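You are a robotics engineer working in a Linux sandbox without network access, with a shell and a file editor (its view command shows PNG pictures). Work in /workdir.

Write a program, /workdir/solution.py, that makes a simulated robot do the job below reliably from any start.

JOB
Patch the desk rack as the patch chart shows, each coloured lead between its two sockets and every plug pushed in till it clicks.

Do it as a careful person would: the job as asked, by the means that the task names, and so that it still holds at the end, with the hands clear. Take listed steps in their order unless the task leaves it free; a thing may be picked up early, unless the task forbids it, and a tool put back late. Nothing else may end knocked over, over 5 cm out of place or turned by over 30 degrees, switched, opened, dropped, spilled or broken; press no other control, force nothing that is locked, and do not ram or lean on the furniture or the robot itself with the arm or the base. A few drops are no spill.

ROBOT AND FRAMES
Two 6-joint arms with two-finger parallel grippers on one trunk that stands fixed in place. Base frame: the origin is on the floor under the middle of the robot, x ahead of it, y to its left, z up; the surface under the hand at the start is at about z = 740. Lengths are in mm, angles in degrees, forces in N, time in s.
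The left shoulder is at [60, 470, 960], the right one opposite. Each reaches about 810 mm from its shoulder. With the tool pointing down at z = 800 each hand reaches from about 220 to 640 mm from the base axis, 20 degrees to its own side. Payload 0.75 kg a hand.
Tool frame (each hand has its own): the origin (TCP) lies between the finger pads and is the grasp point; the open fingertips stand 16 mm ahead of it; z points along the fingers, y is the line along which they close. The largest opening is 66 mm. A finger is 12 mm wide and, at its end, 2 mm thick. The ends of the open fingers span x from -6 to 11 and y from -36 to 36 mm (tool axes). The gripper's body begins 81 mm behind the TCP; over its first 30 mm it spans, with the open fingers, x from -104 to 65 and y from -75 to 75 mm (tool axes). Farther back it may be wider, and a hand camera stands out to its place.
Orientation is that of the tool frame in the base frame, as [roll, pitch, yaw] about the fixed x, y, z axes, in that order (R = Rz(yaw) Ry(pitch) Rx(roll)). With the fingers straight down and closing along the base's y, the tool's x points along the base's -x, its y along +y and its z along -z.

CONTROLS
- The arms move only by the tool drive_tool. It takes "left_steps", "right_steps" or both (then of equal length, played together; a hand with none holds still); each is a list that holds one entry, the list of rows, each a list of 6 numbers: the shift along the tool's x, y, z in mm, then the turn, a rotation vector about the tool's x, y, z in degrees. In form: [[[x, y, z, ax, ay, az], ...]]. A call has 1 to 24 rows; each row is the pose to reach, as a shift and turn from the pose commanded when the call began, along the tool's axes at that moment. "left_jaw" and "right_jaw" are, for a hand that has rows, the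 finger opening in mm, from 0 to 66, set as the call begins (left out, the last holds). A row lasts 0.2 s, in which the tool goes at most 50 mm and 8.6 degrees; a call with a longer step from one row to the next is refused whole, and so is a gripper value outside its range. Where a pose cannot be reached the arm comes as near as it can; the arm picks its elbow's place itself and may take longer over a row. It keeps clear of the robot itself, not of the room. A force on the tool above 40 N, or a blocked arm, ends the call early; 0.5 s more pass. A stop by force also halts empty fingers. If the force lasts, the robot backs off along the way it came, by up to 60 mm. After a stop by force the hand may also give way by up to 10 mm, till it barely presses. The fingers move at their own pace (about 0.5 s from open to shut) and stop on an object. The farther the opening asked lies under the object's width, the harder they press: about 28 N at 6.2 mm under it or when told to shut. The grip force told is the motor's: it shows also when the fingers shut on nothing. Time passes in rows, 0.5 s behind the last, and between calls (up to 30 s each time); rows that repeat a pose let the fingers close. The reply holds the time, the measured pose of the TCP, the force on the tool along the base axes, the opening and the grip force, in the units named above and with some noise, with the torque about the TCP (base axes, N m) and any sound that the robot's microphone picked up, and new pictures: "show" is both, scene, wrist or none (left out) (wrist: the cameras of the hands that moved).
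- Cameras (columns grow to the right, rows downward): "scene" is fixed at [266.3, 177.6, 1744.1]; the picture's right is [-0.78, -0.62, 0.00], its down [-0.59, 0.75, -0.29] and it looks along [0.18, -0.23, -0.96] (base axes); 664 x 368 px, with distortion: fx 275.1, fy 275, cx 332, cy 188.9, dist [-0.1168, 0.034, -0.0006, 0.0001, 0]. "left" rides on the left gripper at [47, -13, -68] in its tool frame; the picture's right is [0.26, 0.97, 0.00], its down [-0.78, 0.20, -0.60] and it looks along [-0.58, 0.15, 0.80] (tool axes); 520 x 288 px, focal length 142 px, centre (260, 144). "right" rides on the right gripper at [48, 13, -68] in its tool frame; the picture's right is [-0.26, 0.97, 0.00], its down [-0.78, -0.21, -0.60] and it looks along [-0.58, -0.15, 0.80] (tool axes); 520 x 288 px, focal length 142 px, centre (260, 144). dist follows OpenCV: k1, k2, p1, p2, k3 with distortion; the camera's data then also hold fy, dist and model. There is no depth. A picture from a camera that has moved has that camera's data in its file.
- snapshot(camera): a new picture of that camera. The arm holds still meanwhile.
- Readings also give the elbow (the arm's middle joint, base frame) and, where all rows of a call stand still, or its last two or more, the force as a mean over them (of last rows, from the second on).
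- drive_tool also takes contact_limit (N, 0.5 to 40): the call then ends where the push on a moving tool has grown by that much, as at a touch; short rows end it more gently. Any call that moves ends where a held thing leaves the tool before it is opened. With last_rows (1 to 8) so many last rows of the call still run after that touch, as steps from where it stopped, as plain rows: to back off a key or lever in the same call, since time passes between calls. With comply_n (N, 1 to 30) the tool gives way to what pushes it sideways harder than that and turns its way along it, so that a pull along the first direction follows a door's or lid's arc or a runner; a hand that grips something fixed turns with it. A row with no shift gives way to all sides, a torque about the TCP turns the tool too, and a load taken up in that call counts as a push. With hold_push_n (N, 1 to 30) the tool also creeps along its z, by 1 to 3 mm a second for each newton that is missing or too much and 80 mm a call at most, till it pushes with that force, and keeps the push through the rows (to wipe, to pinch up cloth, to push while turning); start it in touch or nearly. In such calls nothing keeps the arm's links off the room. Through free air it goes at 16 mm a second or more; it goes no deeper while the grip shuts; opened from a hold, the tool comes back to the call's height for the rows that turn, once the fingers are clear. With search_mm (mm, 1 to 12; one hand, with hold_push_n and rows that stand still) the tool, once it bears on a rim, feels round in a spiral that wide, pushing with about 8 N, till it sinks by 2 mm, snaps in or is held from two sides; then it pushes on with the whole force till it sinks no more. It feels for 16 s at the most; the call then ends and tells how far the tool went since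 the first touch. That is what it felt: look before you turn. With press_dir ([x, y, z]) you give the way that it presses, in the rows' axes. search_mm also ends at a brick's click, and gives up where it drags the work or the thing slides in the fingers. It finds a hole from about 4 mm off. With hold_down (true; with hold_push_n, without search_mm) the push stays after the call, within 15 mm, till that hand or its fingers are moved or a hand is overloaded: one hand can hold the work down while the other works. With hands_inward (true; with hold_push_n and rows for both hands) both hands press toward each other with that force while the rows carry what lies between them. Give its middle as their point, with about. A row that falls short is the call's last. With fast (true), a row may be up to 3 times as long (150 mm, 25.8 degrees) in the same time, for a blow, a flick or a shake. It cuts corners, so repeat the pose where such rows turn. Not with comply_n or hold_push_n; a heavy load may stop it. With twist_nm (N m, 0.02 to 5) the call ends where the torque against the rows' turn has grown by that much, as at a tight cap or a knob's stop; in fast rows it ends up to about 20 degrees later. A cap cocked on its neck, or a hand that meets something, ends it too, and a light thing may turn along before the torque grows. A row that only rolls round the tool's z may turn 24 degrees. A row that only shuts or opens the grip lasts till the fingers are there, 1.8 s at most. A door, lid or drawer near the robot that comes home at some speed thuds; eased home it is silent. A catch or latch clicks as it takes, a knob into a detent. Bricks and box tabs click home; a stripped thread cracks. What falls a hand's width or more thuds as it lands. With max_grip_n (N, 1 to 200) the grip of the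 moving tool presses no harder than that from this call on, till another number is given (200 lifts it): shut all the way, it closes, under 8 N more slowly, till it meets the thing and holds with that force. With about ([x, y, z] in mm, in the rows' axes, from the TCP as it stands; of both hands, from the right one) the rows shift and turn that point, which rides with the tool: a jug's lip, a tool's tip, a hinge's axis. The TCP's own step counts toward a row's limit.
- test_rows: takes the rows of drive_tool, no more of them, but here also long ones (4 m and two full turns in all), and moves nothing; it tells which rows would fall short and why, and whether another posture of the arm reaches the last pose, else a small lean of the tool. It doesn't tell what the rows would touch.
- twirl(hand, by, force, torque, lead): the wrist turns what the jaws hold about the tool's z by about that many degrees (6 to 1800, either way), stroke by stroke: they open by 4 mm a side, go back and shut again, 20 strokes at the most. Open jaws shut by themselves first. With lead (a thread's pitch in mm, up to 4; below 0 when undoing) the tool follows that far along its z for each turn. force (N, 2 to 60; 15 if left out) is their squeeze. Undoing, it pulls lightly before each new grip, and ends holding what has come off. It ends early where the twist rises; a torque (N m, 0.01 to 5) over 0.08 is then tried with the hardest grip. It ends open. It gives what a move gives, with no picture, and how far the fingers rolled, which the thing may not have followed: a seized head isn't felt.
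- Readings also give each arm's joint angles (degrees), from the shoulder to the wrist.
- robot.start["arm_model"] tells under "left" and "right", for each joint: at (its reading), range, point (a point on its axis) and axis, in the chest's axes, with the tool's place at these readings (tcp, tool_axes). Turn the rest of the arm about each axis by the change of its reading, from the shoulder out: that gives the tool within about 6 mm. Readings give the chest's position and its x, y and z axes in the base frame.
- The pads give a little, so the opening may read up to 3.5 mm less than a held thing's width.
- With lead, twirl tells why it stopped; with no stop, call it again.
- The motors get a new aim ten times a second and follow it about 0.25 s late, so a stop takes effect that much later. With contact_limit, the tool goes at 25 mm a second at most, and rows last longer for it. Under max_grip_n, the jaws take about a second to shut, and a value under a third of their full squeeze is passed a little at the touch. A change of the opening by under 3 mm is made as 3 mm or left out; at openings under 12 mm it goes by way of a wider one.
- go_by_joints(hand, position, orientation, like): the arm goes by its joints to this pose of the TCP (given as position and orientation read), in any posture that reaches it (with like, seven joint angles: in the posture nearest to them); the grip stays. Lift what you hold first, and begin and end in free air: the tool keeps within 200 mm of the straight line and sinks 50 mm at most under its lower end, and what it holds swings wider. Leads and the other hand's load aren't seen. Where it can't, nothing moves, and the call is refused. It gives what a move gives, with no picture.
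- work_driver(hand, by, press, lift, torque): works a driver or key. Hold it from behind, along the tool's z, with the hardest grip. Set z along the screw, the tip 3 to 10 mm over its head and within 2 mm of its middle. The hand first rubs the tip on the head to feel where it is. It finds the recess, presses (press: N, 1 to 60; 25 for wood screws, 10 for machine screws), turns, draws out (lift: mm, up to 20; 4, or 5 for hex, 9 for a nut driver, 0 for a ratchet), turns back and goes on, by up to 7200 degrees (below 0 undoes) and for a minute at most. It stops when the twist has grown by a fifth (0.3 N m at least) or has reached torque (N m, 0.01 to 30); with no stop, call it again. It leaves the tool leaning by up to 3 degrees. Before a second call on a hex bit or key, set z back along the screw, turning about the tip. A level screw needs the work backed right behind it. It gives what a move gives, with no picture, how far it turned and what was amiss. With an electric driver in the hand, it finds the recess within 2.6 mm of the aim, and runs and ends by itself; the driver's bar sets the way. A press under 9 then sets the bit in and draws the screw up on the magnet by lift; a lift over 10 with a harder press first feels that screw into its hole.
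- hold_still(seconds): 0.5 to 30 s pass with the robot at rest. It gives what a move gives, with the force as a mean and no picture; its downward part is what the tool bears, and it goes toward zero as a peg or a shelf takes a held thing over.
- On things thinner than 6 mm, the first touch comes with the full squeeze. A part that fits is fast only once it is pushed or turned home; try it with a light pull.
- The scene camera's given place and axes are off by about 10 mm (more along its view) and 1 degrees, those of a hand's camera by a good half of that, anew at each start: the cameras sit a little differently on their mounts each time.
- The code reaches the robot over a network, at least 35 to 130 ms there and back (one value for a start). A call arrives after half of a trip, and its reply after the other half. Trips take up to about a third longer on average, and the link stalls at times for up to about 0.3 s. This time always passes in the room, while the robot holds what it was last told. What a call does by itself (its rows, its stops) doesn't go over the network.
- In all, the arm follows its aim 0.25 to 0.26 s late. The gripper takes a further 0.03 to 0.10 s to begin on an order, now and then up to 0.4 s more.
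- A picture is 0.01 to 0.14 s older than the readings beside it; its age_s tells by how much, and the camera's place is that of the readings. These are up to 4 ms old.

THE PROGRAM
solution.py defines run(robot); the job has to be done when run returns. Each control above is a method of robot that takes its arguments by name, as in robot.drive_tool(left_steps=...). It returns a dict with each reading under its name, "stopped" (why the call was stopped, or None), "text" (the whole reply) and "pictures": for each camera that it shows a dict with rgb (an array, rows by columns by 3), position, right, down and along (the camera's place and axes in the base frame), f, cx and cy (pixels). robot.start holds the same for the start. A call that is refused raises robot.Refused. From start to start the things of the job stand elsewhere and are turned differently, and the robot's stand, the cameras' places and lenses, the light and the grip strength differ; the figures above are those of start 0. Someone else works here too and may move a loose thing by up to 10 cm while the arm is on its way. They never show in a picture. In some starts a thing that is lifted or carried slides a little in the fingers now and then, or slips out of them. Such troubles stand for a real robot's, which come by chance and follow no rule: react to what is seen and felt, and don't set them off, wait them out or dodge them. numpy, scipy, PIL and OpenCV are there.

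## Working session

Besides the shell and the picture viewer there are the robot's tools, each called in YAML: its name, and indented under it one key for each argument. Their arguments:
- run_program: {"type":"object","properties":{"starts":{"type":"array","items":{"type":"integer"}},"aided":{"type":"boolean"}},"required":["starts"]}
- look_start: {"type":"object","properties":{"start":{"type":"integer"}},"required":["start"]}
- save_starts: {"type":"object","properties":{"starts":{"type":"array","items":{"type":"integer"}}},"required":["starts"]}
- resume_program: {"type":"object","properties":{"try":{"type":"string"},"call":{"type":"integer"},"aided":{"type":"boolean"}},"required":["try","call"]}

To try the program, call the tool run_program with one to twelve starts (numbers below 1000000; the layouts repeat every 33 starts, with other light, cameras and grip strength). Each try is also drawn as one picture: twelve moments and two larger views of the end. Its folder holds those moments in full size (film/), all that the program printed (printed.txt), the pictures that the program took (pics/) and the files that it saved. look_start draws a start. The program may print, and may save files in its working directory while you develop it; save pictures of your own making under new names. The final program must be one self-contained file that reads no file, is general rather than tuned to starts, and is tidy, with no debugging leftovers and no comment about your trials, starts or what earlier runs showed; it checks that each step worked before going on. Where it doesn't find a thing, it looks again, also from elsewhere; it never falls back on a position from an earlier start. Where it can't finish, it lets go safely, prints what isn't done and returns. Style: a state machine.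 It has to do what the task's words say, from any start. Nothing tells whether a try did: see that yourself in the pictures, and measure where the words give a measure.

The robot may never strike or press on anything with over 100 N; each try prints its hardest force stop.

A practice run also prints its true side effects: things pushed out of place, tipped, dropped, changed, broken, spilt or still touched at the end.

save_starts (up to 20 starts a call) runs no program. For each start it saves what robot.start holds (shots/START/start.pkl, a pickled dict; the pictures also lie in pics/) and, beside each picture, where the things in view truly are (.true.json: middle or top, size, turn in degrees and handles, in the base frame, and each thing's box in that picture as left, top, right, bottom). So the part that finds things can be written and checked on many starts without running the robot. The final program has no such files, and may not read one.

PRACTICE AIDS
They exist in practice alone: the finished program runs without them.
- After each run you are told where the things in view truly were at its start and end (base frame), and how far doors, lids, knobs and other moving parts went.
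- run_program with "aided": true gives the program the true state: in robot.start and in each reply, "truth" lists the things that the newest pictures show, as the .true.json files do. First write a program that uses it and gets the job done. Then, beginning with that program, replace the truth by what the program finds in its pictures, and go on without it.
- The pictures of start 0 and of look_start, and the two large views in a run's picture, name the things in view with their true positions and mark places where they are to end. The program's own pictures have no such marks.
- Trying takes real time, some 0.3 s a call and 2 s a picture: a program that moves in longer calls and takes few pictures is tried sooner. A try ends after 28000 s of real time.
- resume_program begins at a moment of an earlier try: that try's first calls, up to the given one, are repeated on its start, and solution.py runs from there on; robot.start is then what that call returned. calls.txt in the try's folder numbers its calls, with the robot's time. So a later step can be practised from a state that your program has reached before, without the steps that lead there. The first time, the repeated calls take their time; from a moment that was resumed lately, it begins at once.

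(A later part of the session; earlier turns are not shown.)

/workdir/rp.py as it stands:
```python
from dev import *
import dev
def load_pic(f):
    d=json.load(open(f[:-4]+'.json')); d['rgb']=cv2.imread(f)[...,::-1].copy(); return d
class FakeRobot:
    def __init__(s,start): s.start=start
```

```bash
cd /workdir && cat src/m_job.py devlog.py
```

```text
# ---------------------------------------------------------------- the job

DESK_HEIGHT = 740.0
CARRY_HEIGHT = 56.0
PATIENCE = 9            # setbacks after which a socket is given up
MOST_STATES = 600

# Places of the TCP for looking: x from the rack's face, y from the robot's middle toward the arm's own side,
# height over the desk, then the tool's yaw and lean.
RACK_VIEWS = ((-190, 250, 210, 0, 60), (-110, 70, 150, 0, 50), (-130, 170, 110, 0, 42), (-100, 300, 120, 0, 45),
              (-160, 130, 170, 0, 55))
CHART_VIEWS = ((0, 150, 305, 0, 88), (-10, 70, 305, 0, 88), (-20, 240, 315, 0, 86), (-50, 130, 330, 0, 85))
DESK_VIEWS = ((-205, 280, 185, -12, 34), (-170, 110, 130, -12, 30), (-250, 300, 200, -12, 22), (-90, 200, 160, 10, 30))
ASIDE = (-205, 420, 200, 0, 34)

# Aims round a socket's middle (y, z), tried one after another while the tip bears on the rim.
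AIMS = ((0, 0), (0, 0), (0, -2.2), (0, 2.2), (2.2, 0), (-2.2, 0))


class Job:
    """The state machine: each state is a method that returns the next state, or None at the end."""

    def __init__(self, robot):
        self.robot = robot
        self.arms = [Arm(robot, hand) for hand in HANDS]
        self.scene = Picture(robot.start["pictures"]["scene"])
        self.chart = {}                 # the colour that belongs in each socket
        self.filled = set()             # sockets with a plug in them
        self.doubtful = set()           # those whose plug is to be looked at
        self.home = set()               # those whose plug was seen to be home since a hand last worked
        self.setbacks = Counter()       # by socket; None counts the others
        self.phantoms = []              # colours and poses of plugs that a closer look didn't bear out
        self.snags = []                 # places where a grip failed
        self.pictures = []              # of the desk, from the latest survey
        self.move = self.held = None    # the move in hand, and its plug's pose in the tool frame
        self.roll, self.aims = 0.0, list(AIMS)
        self.states = self.stops = 0

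    def run(self):
        state = self.find_rack
        while state and self.states < MOST_STATES + 30:
            self.states += 1
            try:
                state = state()
            except (Interrupted, np.linalg.LinAlgError) as why:
                self.stops += 1
                state = self.setback(f"{state.__name__} ended early: {why}", self.recover)
        self.report()

    def setback(self, why, state):
        socket = self.move.socket if self.move else None
        self.setbacks[socket] += 1
        print(why if socket is None else f"{self.chart[socket]} plug for socket {socket + 1}: {why}")
        return state

    def report(self):
        missing = [f"{colour} plug in socket {s + 1}" for s, colour in self.chart.items() if s not in self.home]
        if not self.chart:
            print("Not done: nothing is patched, since the rack or its chart wasn't made out.")
        else:
            print("Not done or not confirmed: " + ", ".join(missing) if missing else "All leads are patched.")

    # ------------------------------------------------------------ getting to know the place

    def travel(self, arm, x, y, z, yaw, lean, jaw=14, show=False):
        place = [x, arm.side * y - arm.errors.origin[1], z]
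        arm.go(Pose(place, tool_axes(arm.side * yaw, lean)), jaw=jaw, show=show)

    def view_from(self, arm, view):
        self.travel(arm, *view, show=True)
        picture = arm.look()
        for socket in self.filled:
            mask_plug(picture, in_socket(socket, HOME_DEPTH), True)
        return picture

    def make_room(self, arm, y):
        """Take the other hand aside if it is near this place along the rack."""
        other = self.arms[arm is self.arms[0]]
        if other.side * (other.tool.p[1] - y) < 230:
            self.travel(other, *ASIDE)

    def find_rack(self):
        """Find the rack in the scene picture, and the hand cameras' true places in their pictures of the fingers."""
        origin = search_rack(self.scene, DESK_HEIGHT)
        camera, _, value, _ = track_rack(self.scene, self.scene.pose.shifted(-origin), np.diag([12, 12, 12, 1, 1, 1]) ** 2)
        origin[:2] = (self.scene.pose @ camera.inv()).p[:2]
        for arm in self.arms:
            arm.errors = Errors(arm.kinematics, origin, 15)
        if value > 18:
            return self.calibrate
        return self.setback("The rack doesn't show in the scene picture.", self.clear_view)

    def clear_view(self):
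        """Take the hands out of the scene camera's way."""
        if self.setbacks[None] > 4:
            return None
        for arm in self.arms:
            arm.glide(arm.route(arm.q, arm.kinematics.place(arm.reading.p + arm.side * 60 * Y + 15 * Z, arm.q)))
        self.scene = Picture(self.robot.snapshot(camera="scene")["pictures"]["scene"])
        return self.find_rack

    def calibrate(self):
        """Let each arm learn its own errors by looking at the rack from several places."""
        for arm in self.arms:
            for shift in (30, 60, 90, None):
                picture = arm.picture()
                if arm.calibrate_mount(picture) or shift is None:
                    break
                arm.slide(arm.tool.shifted(arm.side * shift * Y), jaw=66, show=True)
            arm.look(picture)
        for arm in self.arms:
            self.travel(arm, -200, 330, 230, 0, 30, jaw=66)
        for arm in self.arms:
            sightings = 0
            for view in RACK_VIEWS:
                if sightings < 3:
                    self.view_from(arm, view)
                    sightings += arm.sees_rack
            self.view_from(arm, DESK_VIEWS[0])
            if sightings < 2:
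                return self.setback(f"The {arm.hand} hand's camera doesn't make out the rack.", self.clear_view)
        return self.survey if self.chart else self.read_chart

    def read_chart(self):
        """Look at the chart with one hand after the other, till every dot is clear."""
        odds = 0.0
        for view, arm in product(CHART_VIEWS, self.arms):
            x, y, *rest = view
            odds = odds + read_dots(self.view_from(arm, (x, y + arm.side * arm.errors.origin[1], *rest)))
            self.view_from(arm, DESK_VIEWS[0])
            self.chart = chart_from(odds) or {}
            if self.chart:
                return self.survey
        return self.finish

    def survey(self):
        """Find the plugs that still lie on the desk and choose the next move."""
        self.move, self.stops = None, 0
        wanted = [s for s in self.chart if s not in self.filled and self.setbacks[s] < PATIENCE]
        if self.states > MOST_STATES:
            return self.finish
        if self.doubtful or not wanted:
            self.doubtful = self.doubtful or {s for s in self.filled - self.home if self.setbacks[s] < PATIENCE}
            return self.inspect if self.doubtful else self.finish
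        needed = Counter(self.chart[s] for s in self.chart if s not in self.filled)
        self.pictures = [self.view_from(arm, DESK_VIEWS[0]) for arm in self.arms]
        for view in DESK_VIEWS[1:] + (None,):
            loose = [(colour, plug) for colour, count in needed.items() for plug in find_loose(
                self.pictures, colour, count, [pose for name, pose in self.phantoms if name == colour])]
            if len(loose) == sum(needed.values()) or view is None:
                break
            for arm in self.arms:
                self.pictures.append(self.view_from(arm, view))
                self.travel(arm, *DESK_VIEWS[0])
        moves = {(k, socket): best_move(self.arms, self.pictures, colour, plug, socket, self.filled, self.snags)
                 for k, (colour, plug) in enumerate(loose) for socket in wanted if self.chart[socket] == colour}
        moves = {key: move._replace(cost=move.cost + 0.5 * self.setbacks[move.socket])
                 for key, move in moves.items() if move.arm}
        self.move = first_move(loose, moves, self.chart, self.filled)
        if self.move:
            return self.approach
        self.setbacks.update(3 * wanted)
        self.phantoms.clear()
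        return self.setback("No plug that is still wanted shows where a hand can take it.", self.survey)

    # ------------------------------------------------------------ taking a plug up

    def approach(self):
        """Look at the plug from above it, and settle the grip on what that shows."""
        move, arm = self.move, self.move.arm
        tool = move.plug @ move.grip
        self.make_room(arm, max(tool.p[1], SOCKETS[move.socket, 1], key=lambda y: -arm.side * y))
        arm.go(tool.shifted(55 * Z), work=tool, jaw=66, show=True)
        picture = arm.look()
        seen = locate_plug(picture, move.plug, move.colour)
        if seen is None:
            self.phantoms.append((move.colour, move.plug))
            return self.survey
        self.move = best_move([arm], [picture], move.colour, resting(seen), move.socket, self.filled, self.snags)
        if self.move.arm:
            return self.grasp
        self.snags.append(move.plug(-move.behind * X))
        return self.setback("there is no room for the hand", self.survey)

    def grasp(self):
        """Go down round the plug and shut the fingers."""
        move, arm = self.move, self.move.arm
        self.home.clear()
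        tool = off_desk(move.plug @ move.grip)
        arm.go(tool.shifted(55 * Z), tool.shifted(16 * Z), work=tool, jaw=OPENING, show=True)
        seen = recognise_plug(arm.look(), move.plug, move.colour, [3, 3, 1.5, 0.1, 2, 3])
        if seen.likeness < 0.45 or seen.agreeing < 20:
            return self.miss("it isn't where it was")
        plug = resting(seen.plug)
        tool = off_desk(plug @ move.grip)
        arm.slide(tool.shifted(14 * Z), tool, pace=4, learn=False)
        if arm.tool.p[2] > tool.p[2] + 1.0:
            arm.slide(tool.shifted(-0.7 * Z), learn=False)
        picture = arm.look()
        mask_plug(picture, plug, False)
        seen = recognise_plug(picture, plug, move.colour, [2, 2, 1.2, 0.1, 2, 2])
        held = arm.tool.inv() @ (seen.plug if seen.agreeing > 20 else plug)
        if abs(held(-move.behind * X)[1]) > 6 or bite(as_held(held)) < max(bite(as_held(move.grip.inv())) - 3, 1.5):
            return self.miss("the fingers don't get down round it")
        arm.relax(jaw=0, rows=6)
        if not (2 < arm.width < 8 if move.behind == STUB else 10 < arm.width < 14.5):
            return self.miss(f"the fingers shut to {arm.width} mm")
        self.held = as_held(held, centred=True)
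        self.phantoms.clear()
        return self.drag if move.behind == STUB else self.lift

    def miss(self, why):
        self.snags.append(self.move.plug(-self.move.behind * X))
        return self.setback(why, self.withdraw)

    def drag(self):
        """Pull the plug back by its cable, to where the fingers can get at it."""
        arm = self.move.arm
        back = np.clip(arm.tool(self.held.p)[0] + 65, 35, 70)
        arm.slide(arm.tool.shifted(2 * Z), arm.tool.shifted(2 * Z - back * X), pace=6, learn=False)
        self.setbacks[self.move.socket] += 1
        return self.withdraw

    def lift(self):
        """Take the plug out from under whatever is above it, and up."""
        arm = self.move.arm
        raised = arm.tool.shifted(4 * Z)
        free = raised.shifted(way_up(arm.tool, self.held, self.filled))
        arm.slide(raised, free, free.shifted((CARRY_HEIGHT - free.p[2] + 10) * Z), pace=9, show=True)
        if not self.see_held():
            return self.setback("it isn't in the fingers", self.withdraw)
        return self.carry if self.move.direct else self.lay_down

    def see_held(self):
        """Measure how the plug sits in the fingers. Returns whether it is there."""
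        arm = self.move.arm
        picture, prior = arm.look(), arm.tool @ self.held
        mask_plug(picture, prior, False)
        seen = recognise_plug(picture, prior, self.move.colour, [3, 0.4, 2, 0.1, 5, 0.7])
        if seen.agreeing < 54:
            wide = recognise_plug(picture, prior, self.move.colour, [10, 0.6, 4, 0.1, 14, 1.5])
            seen = max(seen, wide, key=lambda sighting: sighting.agreeing)
        if seen.likeness > 0.45 and seen.agreeing > 25:
            self.held = as_held(arm.tool.inv() @ seen.plug)
        return 8 < arm.width < 14.5 and seen.likeness > 0.3

    def lay_down(self):
        """Put the plug on a clear part of the desk, from where it is easier to take."""
        arm = self.move.arm
        self.setbacks[self.move.socket] += 1
        tool = free_spot(self.arms, self.pictures, self.move, self.held, self.filled)
        tool = tool or off_desk(level(self.move.plug) @ self.held.inv())
        self.make_room(arm, tool.p[1])
        arm.go(tool.shifted((CARRY_HEIGHT - PLUG_HEIGHT) * Z), work=tool, pace=20)
        arm.slide(tool.shifted(0.7 * Z), pace=7, learn=False)
        return self.withdraw

    def withdraw(self):
        """Open the fingers and take the hand up."""
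        arm = self.move.arm
        self.held = None
        arm.relax(jaw=OPENING, rows=4)
        clear = arm.tool.shifted(-30 * arm.tool.R[:, 2])
        arm.slide(clear, clear.shifted(max(95 - clear.p[2], 0) * Z), pace=12)
        return self.survey

    # ------------------------------------------------------------ plugging it in

    def goal(self, depth):
        """The tool's pose with the held plug's tip that far into the socket."""
        return in_socket(self.move.socket, depth, self.roll).shifted(np.r_[0, self.aims[0]]) @ self.held.inv()

    def tip(self):
        """Where the held plug's tip is, from the mouth of its socket."""
        return self.move.arm.tool(self.held.p) - SOCKETS[self.move.socket]

    def fits(self):
        """Whether the plug is held so that the hand can push it home."""
        tool = self.goal(HOME_DEPTH + 1)
        return crowding(tool, self.filled - {self.move.socket}) + self.move.arm.posture(tool)[0] < 15

    def carry(self):
        """Bring the plug in front of its socket."""
        arm, socket = self.move.arm, self.move.socket
        cost, self.roll = best_roll(arm, self.held, socket, self.filled)
        if cost > AWKWARD + 3:
            return self.lay_down
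        self.aims = list(AIMS)
        above = self.goal(-26).shifted((CARRY_HEIGHT - SOCKETS[socket, 2]) * Z)
        arm.go(above, self.goal(-20), work=self.goal(HOME_DEPTH), pace=20, show=True)
        return self.enter

    def enter(self):
        """Line the tip up with the socket and feed it in."""
        arm = self.move.arm
        for depth in (-11, -4, None):
            if not self.see_held():
                return self.setback("it has left the fingers", self.withdraw)
            if not self.fits():
                return self.back_out
            if depth is not None:
                arm.slide(self.goal(depth), pace=3, show=True)
        arm.settle(self.goal(-2.5), self.held.p, np.array([0.25, 1, 1]), 0.9)
        arm.slide(self.goal(8), pace=2, learn=False)
        return self.push if self.tip()[0] > 5.2 else self.back_out

    def back_out(self):
        """Draw the plug back, to try the next aim or, when none is left, a new grip."""
        arm = self.move.arm
        arm.relax()
        arm.slide(arm.tool.shifted(-max(self.tip()[0] + 18, 0) * X), pace=4, show=True, learn=False)
        self.filled.discard(self.move.socket)
        if len(self.aims) > 1 and self.fits():
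            self.aims.pop(0)
            return self.enter
        arm.slide(arm.tool.shifted(-10 * X + (CARRY_HEIGHT - SOCKETS[0, 2]) * Z))
        return self.setback("it doesn't go in", self.lay_down)

    def push(self):
        """Push harder and harder along the socket's axis till the plug clicks."""
        arm = self.move.arm
        arm.clicked = False
        for force in (5, 9, 13, 16, 18.5, 21, 23.5, 26, 28, 30, 32):
            arm.press(self.goal(min(self.tip()[0] + 1, HOME_DEPTH + 1)), self.held(-self.move.behind * X), force)
            depth = self.tip()[0]
            if arm.clicked or (force >= 18 and depth < 12) or depth > HOME_DEPTH + 3 or arm.force[0] < -32:
                break
        return self.release if arm.clicked or self.tip()[0] > 14 else self.back_out

    def release(self):
        """Let go of the plug and see whether it is home."""
        arm, socket = self.move.arm, self.move.socket
        self.filled.add(socket)
        self.doubtful.add(socket)
        self.held = None
        arm.relax()
        arm.relax(jaw=OPENING, rows=4)
        arm.slide(arm.tool.shifted(-30 * arm.tool.R[:, 2]), pace=8, show=True)
        plug = self.plug_in(arm.look(), socket)
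        if arm.clicked and plug and self.is_home(plug, socket):
            self.doubtful.remove(socket)
        return self.withdraw

    # ------------------------------------------------------------ checking and mending

    def plug_in(self, picture, socket):
        """The plug that a picture shows in a socket, however deep, or None."""
        sightings = [recognise_plug(picture, in_socket(socket, depth), self.chart[socket], spread)
                     for depth, spread in ((HOME_DEPTH - 2, [4, 1, 1, 0.1, 1.5, 1.5]), (12, [6, 2, 2, 0.1, 5, 4]))]
        seen = sightings[sightings[1].agreeing > sightings[0].agreeing + 8]
        there = np.linalg.norm(seen.plug.p[1:] - SOCKETS[socket, 1:]) < 9 and seen.plug.p[0] > SOCKETS[socket, 0]
        return seen.plug if there and seen.likeness > 0.4 and seen.agreeing > 25 else None

    def is_home(self, plug, socket):
        return plug(-40 * X)[0] + 40 - SOCKETS[socket, 0] > HOME_DEPTH - 1.9

    def inspect(self):
        """Look at a plug in its socket: it may be home, want another push, or have come out."""
        socket = min(self.doubtful)
        views = [(arm, Pose([x, SOCKETS[socket, 1] + arm.side * aside, 105], tool_axes(0, 30, -arm.side * roll)), cost)
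                 for arm in self.arms
                 for x, aside, roll, cost in ((-50, 0, 10, 0), (-40, 20, 25, 1), (-65, -20, -10, 1.5), (-60, 40, 35, 2))]
        for arm, pose, _ in sorted(views, key=lambda view: view[0].posture(view[1])[0] + view[2])[:3]:
            self.move = Move(0.0, arm, self.chart[socket], None, None, None, socket, True)
            self.make_room(arm, pose.p[1])
            arm.go(pose, jaw=66, show=True)
            plug = self.plug_in(arm.look(), socket)
            if plug:
                break
        self.doubtful.remove(socket)
        if plug is None:
            self.filled.remove(socket)
            return self.setback("it isn't in its socket", self.survey)
        if not self.is_home(plug, socket):
            self.move = self.move._replace(plug=plug)
            return self.setback("it isn't home", self.regrip if self.setbacks[socket] < PATIENCE else self.survey)
        self.home.add(socket)
        return self.inspect if self.doubtful else self.survey

    def regrip(self):
        """Take a plug that is partly in by the taper at its rear, which can't slip through the fingers."""
        move, behind = self.move, 73.0
        held = as_held(grip_pose(behind, 30).inv())
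        options = [(*best_roll(arm, held, move.socket, self.filled), arm) for arm in self.arms]
        cost, self.roll, arm = min(options, key=lambda option: option[0])
        if cost >= HOPELESS:
            return self.setback("no hand reaches it", self.survey)
        self.travel(move.arm, *DESK_VIEWS[0])
        self.move = move._replace(arm=arm, behind=behind)
        self.make_room(arm, SOCKETS[move.socket, 1])
        self.home.clear()
        plug = move.plug
        for away in (70, 22, 0):
            tool = Pose(plug.p, rot(unrot(plug.R) * [0, 1, 1]) @ rot(self.roll * X)) @ held.inv()
            if away > 50:
                arm.go(tool.shifted(-away * tool.R[:, 2]), work=tool, jaw=OPENING, show=True)
            else:
                arm.slide(tool.shifted(-away * tool.R[:, 2]), pace=6, show=True)
            picture = arm.look()
            mask_plug(picture, plug, False)
            plug = self.plug_in(picture, move.socket) or plug
        arm.relax(jaw=0, rows=6)
        if not 8 < arm.width < 14.5:
            return self.setback(f"the fingers shut to {arm.width} mm", self.withdraw)
        self.held, self.aims = as_held(arm.tool.inv() @ plug, centred=True), list(AIMS)
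        return self.push

    def recover(self):
        """After a move that ended early: bring a plug that is still held to a safe place, or take the hand up."""
        if self.move is None or self.move.arm is None:
            return self.survey if self.chart else self.clear_view
        arm = self.move.arm
        if self.held is None:
            return self.withdraw
        holding = arm.width > 2 and self.stops < 4
        depth, *aside = self.tip()
        if np.linalg.norm(aside) < 12 and depth > -12:
            return self.back_out if holding and depth < 14 else self.release if depth > 0 else self.withdraw
        return self.lay_down if holding else self.withdraw

    def finish(self):
        """Take both hands away from the work."""
        self.move = None
        for arm in self.arms:
            self.travel(arm, *DESK_VIEWS[0])
        return None


def run(robot):
    Job(robot).run()


import pickle, time as _time
LOGS=[]
np.set_printoptions(suppress=True,precision=2,linewidth=200)
def plain(x):
    if isinstance(x,Pose): return (x.p,x.R)
    if isinstance(x,dict): return {a:plain(b) for a,b in x.items()}
    return x
CUR={'state':'','job':None,'arm':None,'looks':0}
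def LOG(arm,kind,pics=None,**k):
    rep={a:b for a,b in arm.reply.items() if a!='pictures'}
    LOGS.append(plain(dict(kind=kind,state=CUR['state'],h=arm.hand,q=arm.q.copy(),rep=rep,pics=pics,mount=arm.mount,tool=arm.tool if arm.errors else None,**k)))
def P(*a):
    open('dev.txt','a').write(' '.join(str(x) for x in a)+'\n')
def _wrap(owner,name,after):
    f=getattr(owner,name) if owner else globals()[name]
    def g(*a,**k):
        r=f(*a,**k); after(r,*a,**k); return r
    g.__name__=name
    setattr(owner,name,g) if owner else globals().__setitem__(name,g)
def _take(r,arm,reply):
    if hasattr(arm,'errors'):
        CUR['arm']=arm
        ex=[l for l in reply['text'].split('\n') if not l.startswith(('left','right','chest','time'))]
        if ex: P('    !',reply['time'],ex)
        LOG(arm,'take')
_wrap(Arm,'take',_take)
_wrap(Arm,'glide',lambda r,arm,path,*a,**k:LOG(arm,'glide',target=path[-1],bias=arm.bias,band=arm.band,command=arm.command))
def _look(r,arm,*a):
    CUR['looks']+=1; r.n=CUR['looks']
    LOG(arm,'look',pics=arm.reply['pictures'][arm.hand],camera=r.camera,n=r.n,sees=arm.sees_rack,seated=set(CUR['job'].filled),origin=arm.errors.origin,ekf=arm.errors.state)
    if CUR['state'] in('calibrate',): P('  look',r.n,arm.hand,arm.sees_rack,CUR.get('track'))
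_wrap(Arm,'look',_look)
_wrap(None,'track_rack',lambda r,*a:CUR.__setitem__('track',(round(r[2]),round(float(r[3]),2))))
def _rec(r,pic,prior,colour,spread):
    arm=CUR['arm']; p=r[0]; it=arm.tool.inv()@p
    LOG(arm,'plug',plug=p,prior=prior,colour=colour,n=pic.n,like=r.likeness,agree=r.agreeing,spread=spread)
    P('  see',pic.n,CUR['track'],colour,'like %.2f'%r.likeness,r.agreeing,'tip',p.p,'ax',np.array([yaw_of(p),np.degrees(p.R[2,0])]),'inhand',it.p,np.degrees([it.R[1,0],np.arctan2(it.R[2,0],it.R[0,0])]),'w',arm.width)
_wrap(None,'recognise_plug',_rec)
_wrap(Arm,'settle',lambda r,arm,pose,point,*a:P('  settle %.2f'%r,arm.tool(point)-pose(point),'q',arm.q))
def _press(r,arm,pose,point,force):
    j=CUR['job']; P('  press',force,(arm.tool@j.held).p-SOCKETS[j.move.socket],'F',arm.force,arm.width,arm.clicked)
_wrap(Arm,'press',_press)
def _first(r,loose,moves,chart,seated):
    LOG(CUR['arm'],'loose',loose=[(c,plain(p)) for c,p in loose],views=[p.n for p in CUR['job'].pictures])
    P('  loose',[p.n for p in CUR['job'].pictures],' '.join('%s(%.0f,%.0f,%.0f)'%(c[0],*p.p[:2],yaw_of(p)) for c,p in loose))
_wrap(None,'first_move',_first)
def _state(name):
    f=getattr(Job,name)
    def g(self):
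        CUR['state']=name; CUR['job']=self; m=self.move; t=CUR['arm'].reply['time'] if CUR['arm'] else 0
        extra=''
        if m and m.arm and name in('approach','grasp'): extra='%s %s->%d cost %.2f behind %d direct %s at %s yaw %.0f'%(m.arm.hand,m.colour,m.socket,m.cost,m.behind,m.direct,m.plug.p[:2],yaw_of(m.plug))
        if name in('push','back_out') and self.held: extra='tip %s F %s roll %d'%((m.arm.tool@self.held).p-SOCKETS[m.socket],m.arm.force,self.roll)
        P(t,name.upper(),extra)
        try: return f(self)
        except Interrupted as e: P('  INTERRUPTED',e); raise
    g.__name__=name; setattr(Job,name,g)
for _n in 'find_rack read_chart survey approach grasp lay_down withdraw carry enter back_out push release recover inspect regrip finish calibrate clear_view lift drag'.split():
    if hasattr(Job,_n): _state(_n)
_wrap(Job,'setback',lambda r,self,why,state:P('  FAIL',why))
_wrap(None,'read_dots',lambda r,p:P('  dots',p.n,''.join('RYBWG-'[k] if v>0.9 else 'rybwg_'[k] if v>0 else '?' for k,v in zip(r.argmax(1),r.max(1)))))
_wrap(None,'find_chart',lambda r,p:P('  chart',r[0].minus(p.camera),'%.2f'%r[1]))
_wrap(None,'fit_mount',lambda r,*a:P('  mount %.2f'%r[1]))
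_wrap(None,'way_up',lambda r,tool,held,f:P('  way_up',r,'bite %.1f'%bite(held)))
_run=run
def run(robot):
    t=_time.process_time()
    try: _run(robot)
    finally:
        P('cpu',_time.process_time()-t); pickle.dump(LOGS,open('log.pkl','wb'))
```

```bash
cd /workdir && cat sm.py tl.py lg.py && python sm.py 011 2>&1 | cut -c1-220 | head -150; ls runs/011_start9 runs/011_start9/film | head -40
```

```text
import sys,glob,re
for d in sorted(glob.glob('runs/%03d_*'%int(sys.argv[1])),key=lambda d:int(d.split('start')[1])):
    try: T=open(d+'/dev.txt').read().split('\n')
    except Exception: print(d,'no dev'); continue
    st=[l.split() for l in T if re.match(r'[0-9.]+ [A-Z]',l)]
    n=lambda k:sum(s[1]==k for s in st)
    print(d.split('_')[1],'t',st[-1][0],' '.join(f'{k[:5].lower()}:{n(k)}' for k in('APPROACH','GRASP','DRAG','LAY_DOWN','BACK_OUT','PUSH','REGRIP','RECOVER','CLEAR_VIEW') if n(k)),'snaps',sum('snap' in l for l in T),[l for l in T if l.startswith('cpu')])
    t=0
    for l in T:
        if re.match(r'[0-9.]+ [A-Z]',l): t=l.split()[0]
        if 'FAIL' in l or ('    !' in l and 'snap' not in l): print('    ',t,l.strip()[:150])
import sys,re
n,s,t0,t1=int(sys.argv[1]),sys.argv[2],float(sys.argv[3]),float(sys.argv[4]); pat=sys.argv[5] if len(sys.argv)>5 else '.'; t=0
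for l in open('runs/%03d_start%s/dev.txt'%(n,s)):
    if re.match(r'[0-9.]+ [A-Z]',l): t=float(l.split()[0])
    if t0<=t<=t1 and re.search(pat,l): print(re.sub(r'\s+',' ',l).replace('[ ','[').replace(' ]',']').replace('the commanded pose is now the measured one','').replace('(the readings are from after the stop)','')[:190])
from rp import *
def load(run):
    L=pickle.load(open(glob.glob(f'runs/{run}*/log.pkl')[0] if '_' in run else run,'rb')) if not run.endswith('pkl') else pickle.load(open(run,'rb'))
    return L
def loadrun(n,s): return pickle.load(open(f'runs/{n:03d}_start{s}/log.pkl','rb'))
def looks(L): return {e['n']:e for e in L if e['kind']=='look'}
def pic_of(e,hide=False):
    p=Picture(e['pics']); p.block_fingers(Pose(*e['mount'])); p.camera=Pose(*e['camera']); p.n=e['n']
    if hide:
        for s in e['seated']: mask_plug(p,in_socket(s,HOME_DEPTH),True)
    return p
def label(im,t): cv2.putText(im,str(t),(4,14),0,.5,(0,0,0),3);cv2.putText(im,str(t),(4,14),0,.5,(255,255,255),1); return im
def show(L,ns,cols=3,s=1.0,crop=None,marks=True):
    K=looks(L); ims=[]
    for n in ns:
        e=K[n]; p=pic_of(e); im=bgr(p,s)
        F=[f for f in L if f['kind']=='plug' and f['n']==n]
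        if F and marks: dots(im,plug_pixels(p,Pose(*F[0]['plug']),*PLUG_EDGES[:3]),s,r=.7)
        if crop: im=im[int(crop[1]*s):int(crop[3]*s),int(crop[0]*s):int(crop[2]*s)].copy()
        ims.append(label(im,f"{n} {e['state']} {e['rep']['time']}"))
    mont(ims,cols)
if __name__=='__main__':
    a=sys.argv; show(loadrun(int(a[1]),int(a[2])),eval('['+a[3]+']'),int(a[4]),float(a[5]),eval(a[6]) if len(a)>6 else None)
start0 t 940.7 appro:20 grasp:20 push:12 regri:1 snaps 11 ['cpu 98.032924525']
     484.5 FAIL it isn't home
     523.8 FAIL the fingers don't get down round it
     544.4 FAIL the fingers don't get down round it
     616.7 FAIL the fingers don't get down round it
     638.9 FAIL the fingers don't get down round it
     662.5 FAIL the fingers don't get down round it
     685.3 FAIL the fingers don't get down round it
     708.0 FAIL the fingers don't get down round it
     730.6 FAIL the fingers don't get down round it
     752.9 FAIL the fingers don't get down round it
     788.4 ! 792.8 ['heard: pop']
     824.5 FAIL it isn't in its socket
start1 t 837.5 appro:19 grasp:13 drag:2 back_:1 push:10 regri:1 snaps 9 ['cpu 108.217405227']
     253.1 FAIL the fingers don't get down round it
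     487.4 FAIL it isn't home
     738.4 FAIL it isn't where it was
     759.2 FAIL No plug that is still wanted shows where a hand can take it.
     799.8 FAIL No plug that is still wanted shows where a hand can take it.
start7 t 2166.0 appro:52 grasp:13 lay_d:4 back_:2 push:9 regri:1 recov:13 snaps 8 ['cpu 511.040962451']
     341.6 ! 344.3 ['stopped in row 9 (left hand): the held thing left the tool; the commanded pose is now the measured one']
     341.6 FAIL lift ended early: stopped in row 9 (left hand): the held thing left the tool; the commanded pose is now the measured one
     519.3 FAIL the fingers don't get down round it
     1050.2 FAIL there is no room for the hand
     1178.2 FAIL it isn't where it was
     1400.8 FAIL there is no room for the hand
     1532.3 ! 1534.8 ['stops so far: 1, the hardest at 40 N', 'stopped in row 9 (right hand): the force on the tool passed its limit at 40 N (the readings are fro
     1532.3 FAIL carry ended early: stopped in row 9 (right hand): the force on the tool passed its limit at 40 N (the readings are from after the stop); the comm
     1534.8 ! 1537.1 ['stops so far: 2, the hardest at 54 N', 'stopped in row 4 (right hand): the force on the tool passed its limit at 54 N (the readings are fro
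     1534.8 FAIL lay_down ended early: stopped in row 4 (right hand): the force on the tool passed its limit at 54 N (the readings are from after the stop); the c
     1537.1 ! 1539.4 ['stops so far: 3, the hardest at 54 N', 'stopped in row 3 (right hand): the force on the tool passed its limit at 48 N (the readings are fro
     1537.1 FAIL lay_down ended early: stopped in row 3 (right hand): the force on the tool passed its limit at 48 N (the readings are from after the stop); the c
     1539.4 ! 1541.8 ['stops so far: 4, the hardest at 54 N', 'stopped in row 3 (right hand): the force on the tool passed its limit at 51 N (the readings are fro
     1539.4 FAIL lay_down ended early: stopped in row 3 (right hand): the force on the tool passed its limit at 51 N (the readings are from after the stop); the c
     1541.8 ! 1543.1 ['stops so far: 4, the hardest at 54 N']
     1541.8 ! 1544.6 ['stops so far: 5, the hardest at 54 N', 'stopped in row 5 (right hand): the force on the tool passed its limit at 40 N (the readings are fro
     1541.8 FAIL withdraw ended early: stopped in row 5 (right hand): the force on the tool passed its limit at 40 N (the readings are from after the stop); the c
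     1544.6 ! 1545.9 ['stops so far: 5, the hardest at 54 N']
     1544.6 ! 1547.9 ['stops so far: 5, the hardest at 54 N']
     1547.9 ! 1549.3 ['stops so far: 5, the hardest at 54 N']
     1547.9 ! 1551.8 ['stops so far: 5, the hardest at 54 N']
     1551.8 ! 1557.9 ['stops so far: 5, the hardest at 54 N']
     1551.8 ! 1561.3 ['stops so far: 5, the hardest at 54 N']
     1561.3 ! 1565.2 ['stops so far: 5, the hardest at 54 N']
     1561.3 ! 1568.9 ['stops so far: 5, the hardest at 54 N']
     1568.9 ! 1574.6 ['stops so far: 5, the hardest at 54 N']
     1568.9 ! 1578.8 ['stops so far: 5, the hardest at 54 N']
     1578.8 ! 1582.2 ['stops so far: 5, the hardest at 54 N']
     1578.8 ! 1586.4 ['stops so far: 5, the hardest at 54 N']
     1586.4 ! 1592.0 ['stops so far: 5, the hardest at 54 N']
     1586.4 ! 1595.8 ['stops so far: 5, the hardest at 54 N']
     1595.8 ! 1599.3 ['stops so far: 5, the hardest at 54 N']
     1595.8 ! 1603.3 ['stops so far: 5, the hardest at 54 N']
     1603.3 ! 1609.2 ['stops so far: 5, the hardest at 54 N']
     1603.3 ! 1614.2 ['stops so far: 5, the hardest at 54 N']
     1614.2 ! 1617.9 ['stops so far: 5, the hardest at 54 N']
     1614.2 ! 1623.0 ['stops so far: 5, the hardest at 54 N']
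     1623.0 ! 1629.0 ['stops so far: 5, the hardest at 54 N']
     1623.0 ! 1632.7 ['stops so far: 5, the hardest at 54 N']
     1632.7 ! 1636.5 ['stops so far: 5, the hardest at 54 N']
     1632.7 ! 1640.4 ['stops so far: 5, the hardest at 54 N']
     1640.4 ! 1646.1 ['stops so far: 5, the hardest at 54 N']
     1640.4 ! 1650.1 ['stops so far: 5, the hardest at 54 N']
     1650.1 ! 1653.7 ['stops so far: 5, the hardest at 54 N']
     1650.1 ! 1657.8 ['stops so far: 5, the hardest at 54 N']
     1650.1 ! 1663.5 ['stops so far: 5, the hardest at 54 N']
     1650.1 ! 1666.5 ['stops so far: 5, the hardest at 54 N']
     1650.1 ! 1669.3 ['stops so far: 5, the hardest at 54 N']
     1650.1 ! 1672.2 ['stops so far: 5, the hardest at 54 N']
     1672.2 ! 1683.3 ['stops so far: 5, the hardest at 54 N']
     1683.3 ! 1689.7 ['stops so far: 5, the hardest at 54 N']
     1683.3 ! 1691.2 ['stops so far: 5, the hardest at 54 N']
     1683.3 ! 1697.1 ['stops so far: 5, the hardest at 54 N']
     1683.3 ! 1700.0 ['stops so far: 5, the hardest at 54 N']
     1683.3 ! 1702.8 ['stops so far: 5, the hardest at 54 N']
     1683.3 ! 1705.7 ['stops so far: 5, the hardest at 54 N']
     1705.7 ! 1713.7 ['stops so far: 5, the hardest at 54 N']
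     1705.7 ! 1718.8 ['stops so far: 5, the hardest at 54 N']
     1718.8 ! 1722.1 ['stops so far: 5, the hardest at 54 N']
     1718.8 ! 1727.5 ['stops so far: 5, the hardest at 54 N']
     1718.8 ! 1733.3 ['stops so far: 5, the hardest at 54 N']
     1718.8 ! 1736.2 ['stops so far: 5, the hardest at 54 N']
     1718.8 ! 1739.0 ['stops so far: 5, the hardest at 54 N']
     1718.8 ! 1742.0 ['stops so far: 5, the hardest at 54 N']
     1742.0 ! 1750.1 ['stops so far: 5, the hardest at 54 N']
     1742.0 ! 1755.2 ['stops so far: 6, the hardest at 54 N', 'stopped in row 23 (right hand): the force on the tool passed its limit at 40 N (the readings are fr
     1742.0 FAIL approach ended early: stopped in row 23 (right hand): the force on the tool passed its limit at 40 N (the readings are from after the stop); the 
     1755.2 ! 1756.6 ['stops so far: 6, the hardest at 54 N']
     1755.2 ! 1758.5 ['stops so far: 6, the hardest at 54 N']
     1758.5 ! 1761.2 ['stops so far: 6, the hardest at 54 N']
     1758.5 ! 1764.4 ['stops so far: 6, the hardest at 54 N']
     1758.5 FAIL survey ended early: out of reach
     1764.4 ! 1765.8 ['stops so far: 6, the hardest at 54 N']
     1764.4 ! 1767.2 ['stops so far: 6, the hardest at 54 N']
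     1764.4 FAIL survey ended early: out of reach
     1767.2 ! 1768.5 ['stops so far: 6, the hardest at 54 N']
     1767.2 ! 1771.3 ['stops so far: 6, the hardest at 54 N']
     1767.2 ! 1777.3 ['stops so far: 6, the hardest at 54 N']
     1767.2 ! 1780.2 ['stops so far: 6, the hardest at 54 N']
     1767.2 ! 1783.0 ['stops so far: 6, the hardest at 54 N']
     1767.2 ! 1786.0 ['stops so far: 6, the hardest at 54 N']
     1767.2 ! 1793.8 ['stops so far: 6, the hardest at 54 N']
     1767.2 ! 1796.2 ['stops so far: 6, the hardest at 54 N']
     1767.2 ! 1798.6 ['stops so far: 6, the hardest at 54 N']
     1767.2 ! 1801.1 ['stops so far: 6, the hardest at 54 N']
     1801.1 ! 1812.1 ['stops so far: 6, the hardest at 54 N']
     1801.1 ! 1815.5 ['stops so far: 6, the hardest at 54 N']
     1815.5 ! 1819.2 ['stops so far: 6, the hardest at 54 N']
     1815.5 ! 1822.7 ['stops so far: 6, the hardest at 54 N']
     1815.5 ! 1828.5 ['stops so far: 6, the hardest at 54 N']
     1815.5 ! 1831.4 ['stops so far: 6, the hardest at 54 N']
     1815.5 ! 1834.2 ['stops so far: 6, the hardest at 54 N']
     1815.5 ! 1837.1 ['stops so far: 6, the hardest at 54 N']
     1815.5 ! 1845.1 ['stops so far: 6, the hardest at 54 N']
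     1815.5 ! 1847.5 ['stops so far: 6, the hardest at 54 N']
     1815.5 ! 1849.9 ['stops so far: 6, the hardest at 54 N']
     1815.5 ! 1852.1 ['stops so far: 6, the hardest at 54 N']
     1852.1 ! 1863.6 ['stops so far: 6, the hardest at 54 N']
     1852.1 FAIL there is no room for the hand
     1863.6 ! 1868.7 ['stops so far: 6, the hardest at 54 N']
     1863.6 ! 1870.6 ['stops so far: 6, the hardest at 54 N']
     1863.6 ! 1875.6 ['stops so far: 6, the hardest at 54 N']
     1863.6 ! 1878.5 ['stops so far: 6, the hardest at 54 N']
     1863.6 ! 1881.3 ['stops so far: 6, the hardest at 54 N']
     1863.6 ! 1884.2 ['stops so far: 6, the hardest at 54 N']
     1884.2 ! 1890.5 ['stops so far: 6, the hardest at 54 N']
     1884.2 ! 1895.6 ['stops so far: 7, the hardest at 54 N', 'stopped in row 23 (right hand): the force on the tool passed its limit at 40 N (the readings are fr
     1884.2 FAIL approach ended early: stopped in row 23 (right hand): the force on the tool passed its limit at 40 N (the readings are from after the stop); the 
     1895.6 ! 1897.2 ['stops so far: 7, the hardest at 54 N']
     1895.6 ! 1899.1 ['stops so far: 7, the hardest at 54 N']
     1899.1 ! 1901.7 ['stops so far: 7, the hardest at 54 N']
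     1899.1 ! 1907.2 ['stops so far: 7, the hardest at 54 N']
     1907.2 ! 1911.8 ['stops so far: 7, the hardest at 54 N']
     1907.2 ! 1915.8 ['stops so far: 7, the hardest at 54 N']
     1915.8 ! 1918.9 ['stops so far: 7, the hardest at 54 N']
     1915.8 ! 1923.0 ['stops so far: 7, the hardest at 54 N']
     1923.0 ! 1927.6 ['stops so far: 7, the hardest at 54 N']
     1923.0 ! 1930.6 ['stops so far: 7, the hardest at 54 N']
     1930.6 ! 1933.8 ['stops so far: 7, the hardest at 54 N']
     1930.6 ! 1936.8 ['stops so far: 7, the hardest at 54 N']
     1930.6 ! 1941.7 ['stops so far: 7, the hardest at 54 N']
     1930.6 ! 1944.5 ['stops so far: 7, the hardest at 54 N']
     1930.6 ! 1947.3 ['stops so far: 7, the hardest at 54 N']
     1930.6 ! 1950.1 ['stops so far: 7, the hardest at 54 N']
     1930.6 ! 1955.9 ['stops so far: 7, the hardest at 54 N']
     1930.6 ! 1958.3 ['stops so far: 7, the hardest at 54 N']
     1930.6 ! 1960.7 ['stops so far: 7, the hardest at 54 N']
     1930.6 ! 1963.1 ['stops so far: 7, the hardest at 54 N']
     1963.1 ! 1970.8 ['stops so far: 7, the hardest at 54 N']
     1963.1 ! 1973.8 ['stops so far: 7, the hardest at 54 N']
runs/011_start9:
calls.txt
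dev.txt
film
film.png
log.pkl
pics
printed.txt
solution.py

runs/011_start9/film:
00_0s.png
01_38s.png
02_96s.png
03_150s.png
04_223s.png
05_317s.png
06_490s.png
07_685s.png
08_851s.png
09_996s.png
10_1228s.png
11_1390s.png
```

```bash
cd /workdir && sed -i "s/if 'FAIL' in l or ('    !' in l and 'snap' not in l): print('    ',t,l.strip()\[:150\])/if 'FAIL' in l or ('    !' in l and 'heard' in l and 'snap' not in l): print('    ',t,re.sub(r'stopped in row \\\\d+ |the force on the tool passed its limit| \\\\(the readings.*|; the commanded.*','',l.strip())[:110])/" sm.py && sed -i "s/if not l.startswith(('left','right','chest','time'))\]/if not l.startswith(('left','right','chest','time','stops so far'))]/" devlog.py && sed -i "s/if t0<=t<=t1 and re.search(pat,l):/if t0<=t<=t1 and re.search(pat,l) and not re.search(r\"\\\\['stops so far[^']*'\\\\]\",l):/" tl.py && python sm.py 011 2>&1 | awk '/^start9/{p=1} p' | head -120
```

```text
start9 t 1384.2 appro:24 grasp:21 lay_d:2 back_:8 push:16 regri:6 recov:3 snaps 9 ['cpu 157.92122151']
     152.4 FAIL lift ended early: (left hand): the held thing left the tool
     399.9 FAIL the fingers don't get down round it
     476.9 FAIL the fingers don't get down round it
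     500.2 FAIL the fingers don't get down round it
     524.5 FAIL the fingers don't get down round it
     548.8 FAIL the fingers don't get down round it
     572.5 FAIL the fingers don't get down round it
     668.7 FAIL it doesn't go in
     723.2 FAIL it doesn't go in
     787.0 FAIL push ended early: (right hand):  at 40 N
     800.6 FAIL it isn't home
     845.5 FAIL it isn't home
     884.0 FAIL it isn't home
     923.1 FAIL it isn't home
     961.5 FAIL it isn't home
     984.8 FAIL lift ended early: (right hand): the held thing left the tool
     1058.7 FAIL the fingers don't get down round it
     1239.0 FAIL it isn't home
     1296.4 FAIL it isn't home
start11 t 818.4 appro:12 grasp:12 lay_d:5 push:10 regri:1 recov:6 clear:1 snaps 9 ['cpu 78.53913502600001']
     0 FAIL The left hand's camera doesn't make out the rack.
     627.2 FAIL carry ended early: (right hand):  at 40 N
     632.9 FAIL lay_down ended early: (right hand): the arm was blocked
     642.4 FAIL withdraw ended early: (right hand): the held thing left the tool
     661.5 FAIL it isn't where it was
     706.4 FAIL enter ended early: (right hand):  at 40 N
     710.6 FAIL lay_down ended early: (right hand): the arm was blocked
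     715.9 FAIL lay_down ended early: (right hand): the arm was blocked
     744.7 FAIL it isn't home
start17 t 816.4 appro:14 grasp:14 drag:2 back_:3 push:10 snaps 10 ['cpu 96.979674628']
     273.1 FAIL the fingers don't get down round it
     661.0 FAIL the fingers don't get down round it
start19 t 1364.2 appro:20 grasp:18 drag:1 lay_d:2 back_:13 push:16 regri:5 recov:7 snaps 9 ['cpu 134.814087944']
     535.5 FAIL the fingers don't get down round it
     577.8 FAIL carry ended early: (left hand):  at 40 N
     651.8 FAIL it isn't home
     667.5 FAIL push ended early: (left hand): the held thing left the tool
     780.0 FAIL push ended early: (left hand): the held thing left the tool
     795.5 FAIL approach ended early: out of reach
     800.7 FAIL withdraw ended early: out of reach
     803.2 FAIL withdraw ended early: out of reach
     869.6 FAIL approach ended early: out of reach
     887.1 FAIL the fingers don't get down round it
     912.3 FAIL the fingers don't get down round it
     937.6 FAIL the fingers don't get down round it
     974.2 ! 977.9 ['heard: pop', 'stops so far: 1, the hardest at 40 N']
     1091.3 FAIL it doesn't go in
     1116.5 FAIL it isn't home
     1151.2 FAIL it isn't home
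     1186.4 FAIL it isn't home
     1220.5 FAIL it isn't home
     1254.8 FAIL it isn't home
     1273.8 FAIL it isn't in its socket
start32 t 843.2 appro:14 grasp:13 lay_d:6 back_:3 push:9 recov:7 snaps 9 ['cpu 89.500370089']
     512.3 FAIL enter ended early: (right hand):  at 40 N
     555.5 FAIL it doesn't go in
     560.7 FAIL lay_down ended early: (left hand): the held thing left the tool
     576.8 FAIL there is no room for the hand
     746.2 FAIL survey ended early: out of reach
     794.4 FAIL carry ended early: (right hand):  at 43 N
     798.5 FAIL lay_down ended early: (right hand): the arm was blocked
     800.8 FAIL lay_down ended early: (right hand):  at 40 N
     803.1 FAIL lay_down ended early: (right hand): the arm was blocked
```

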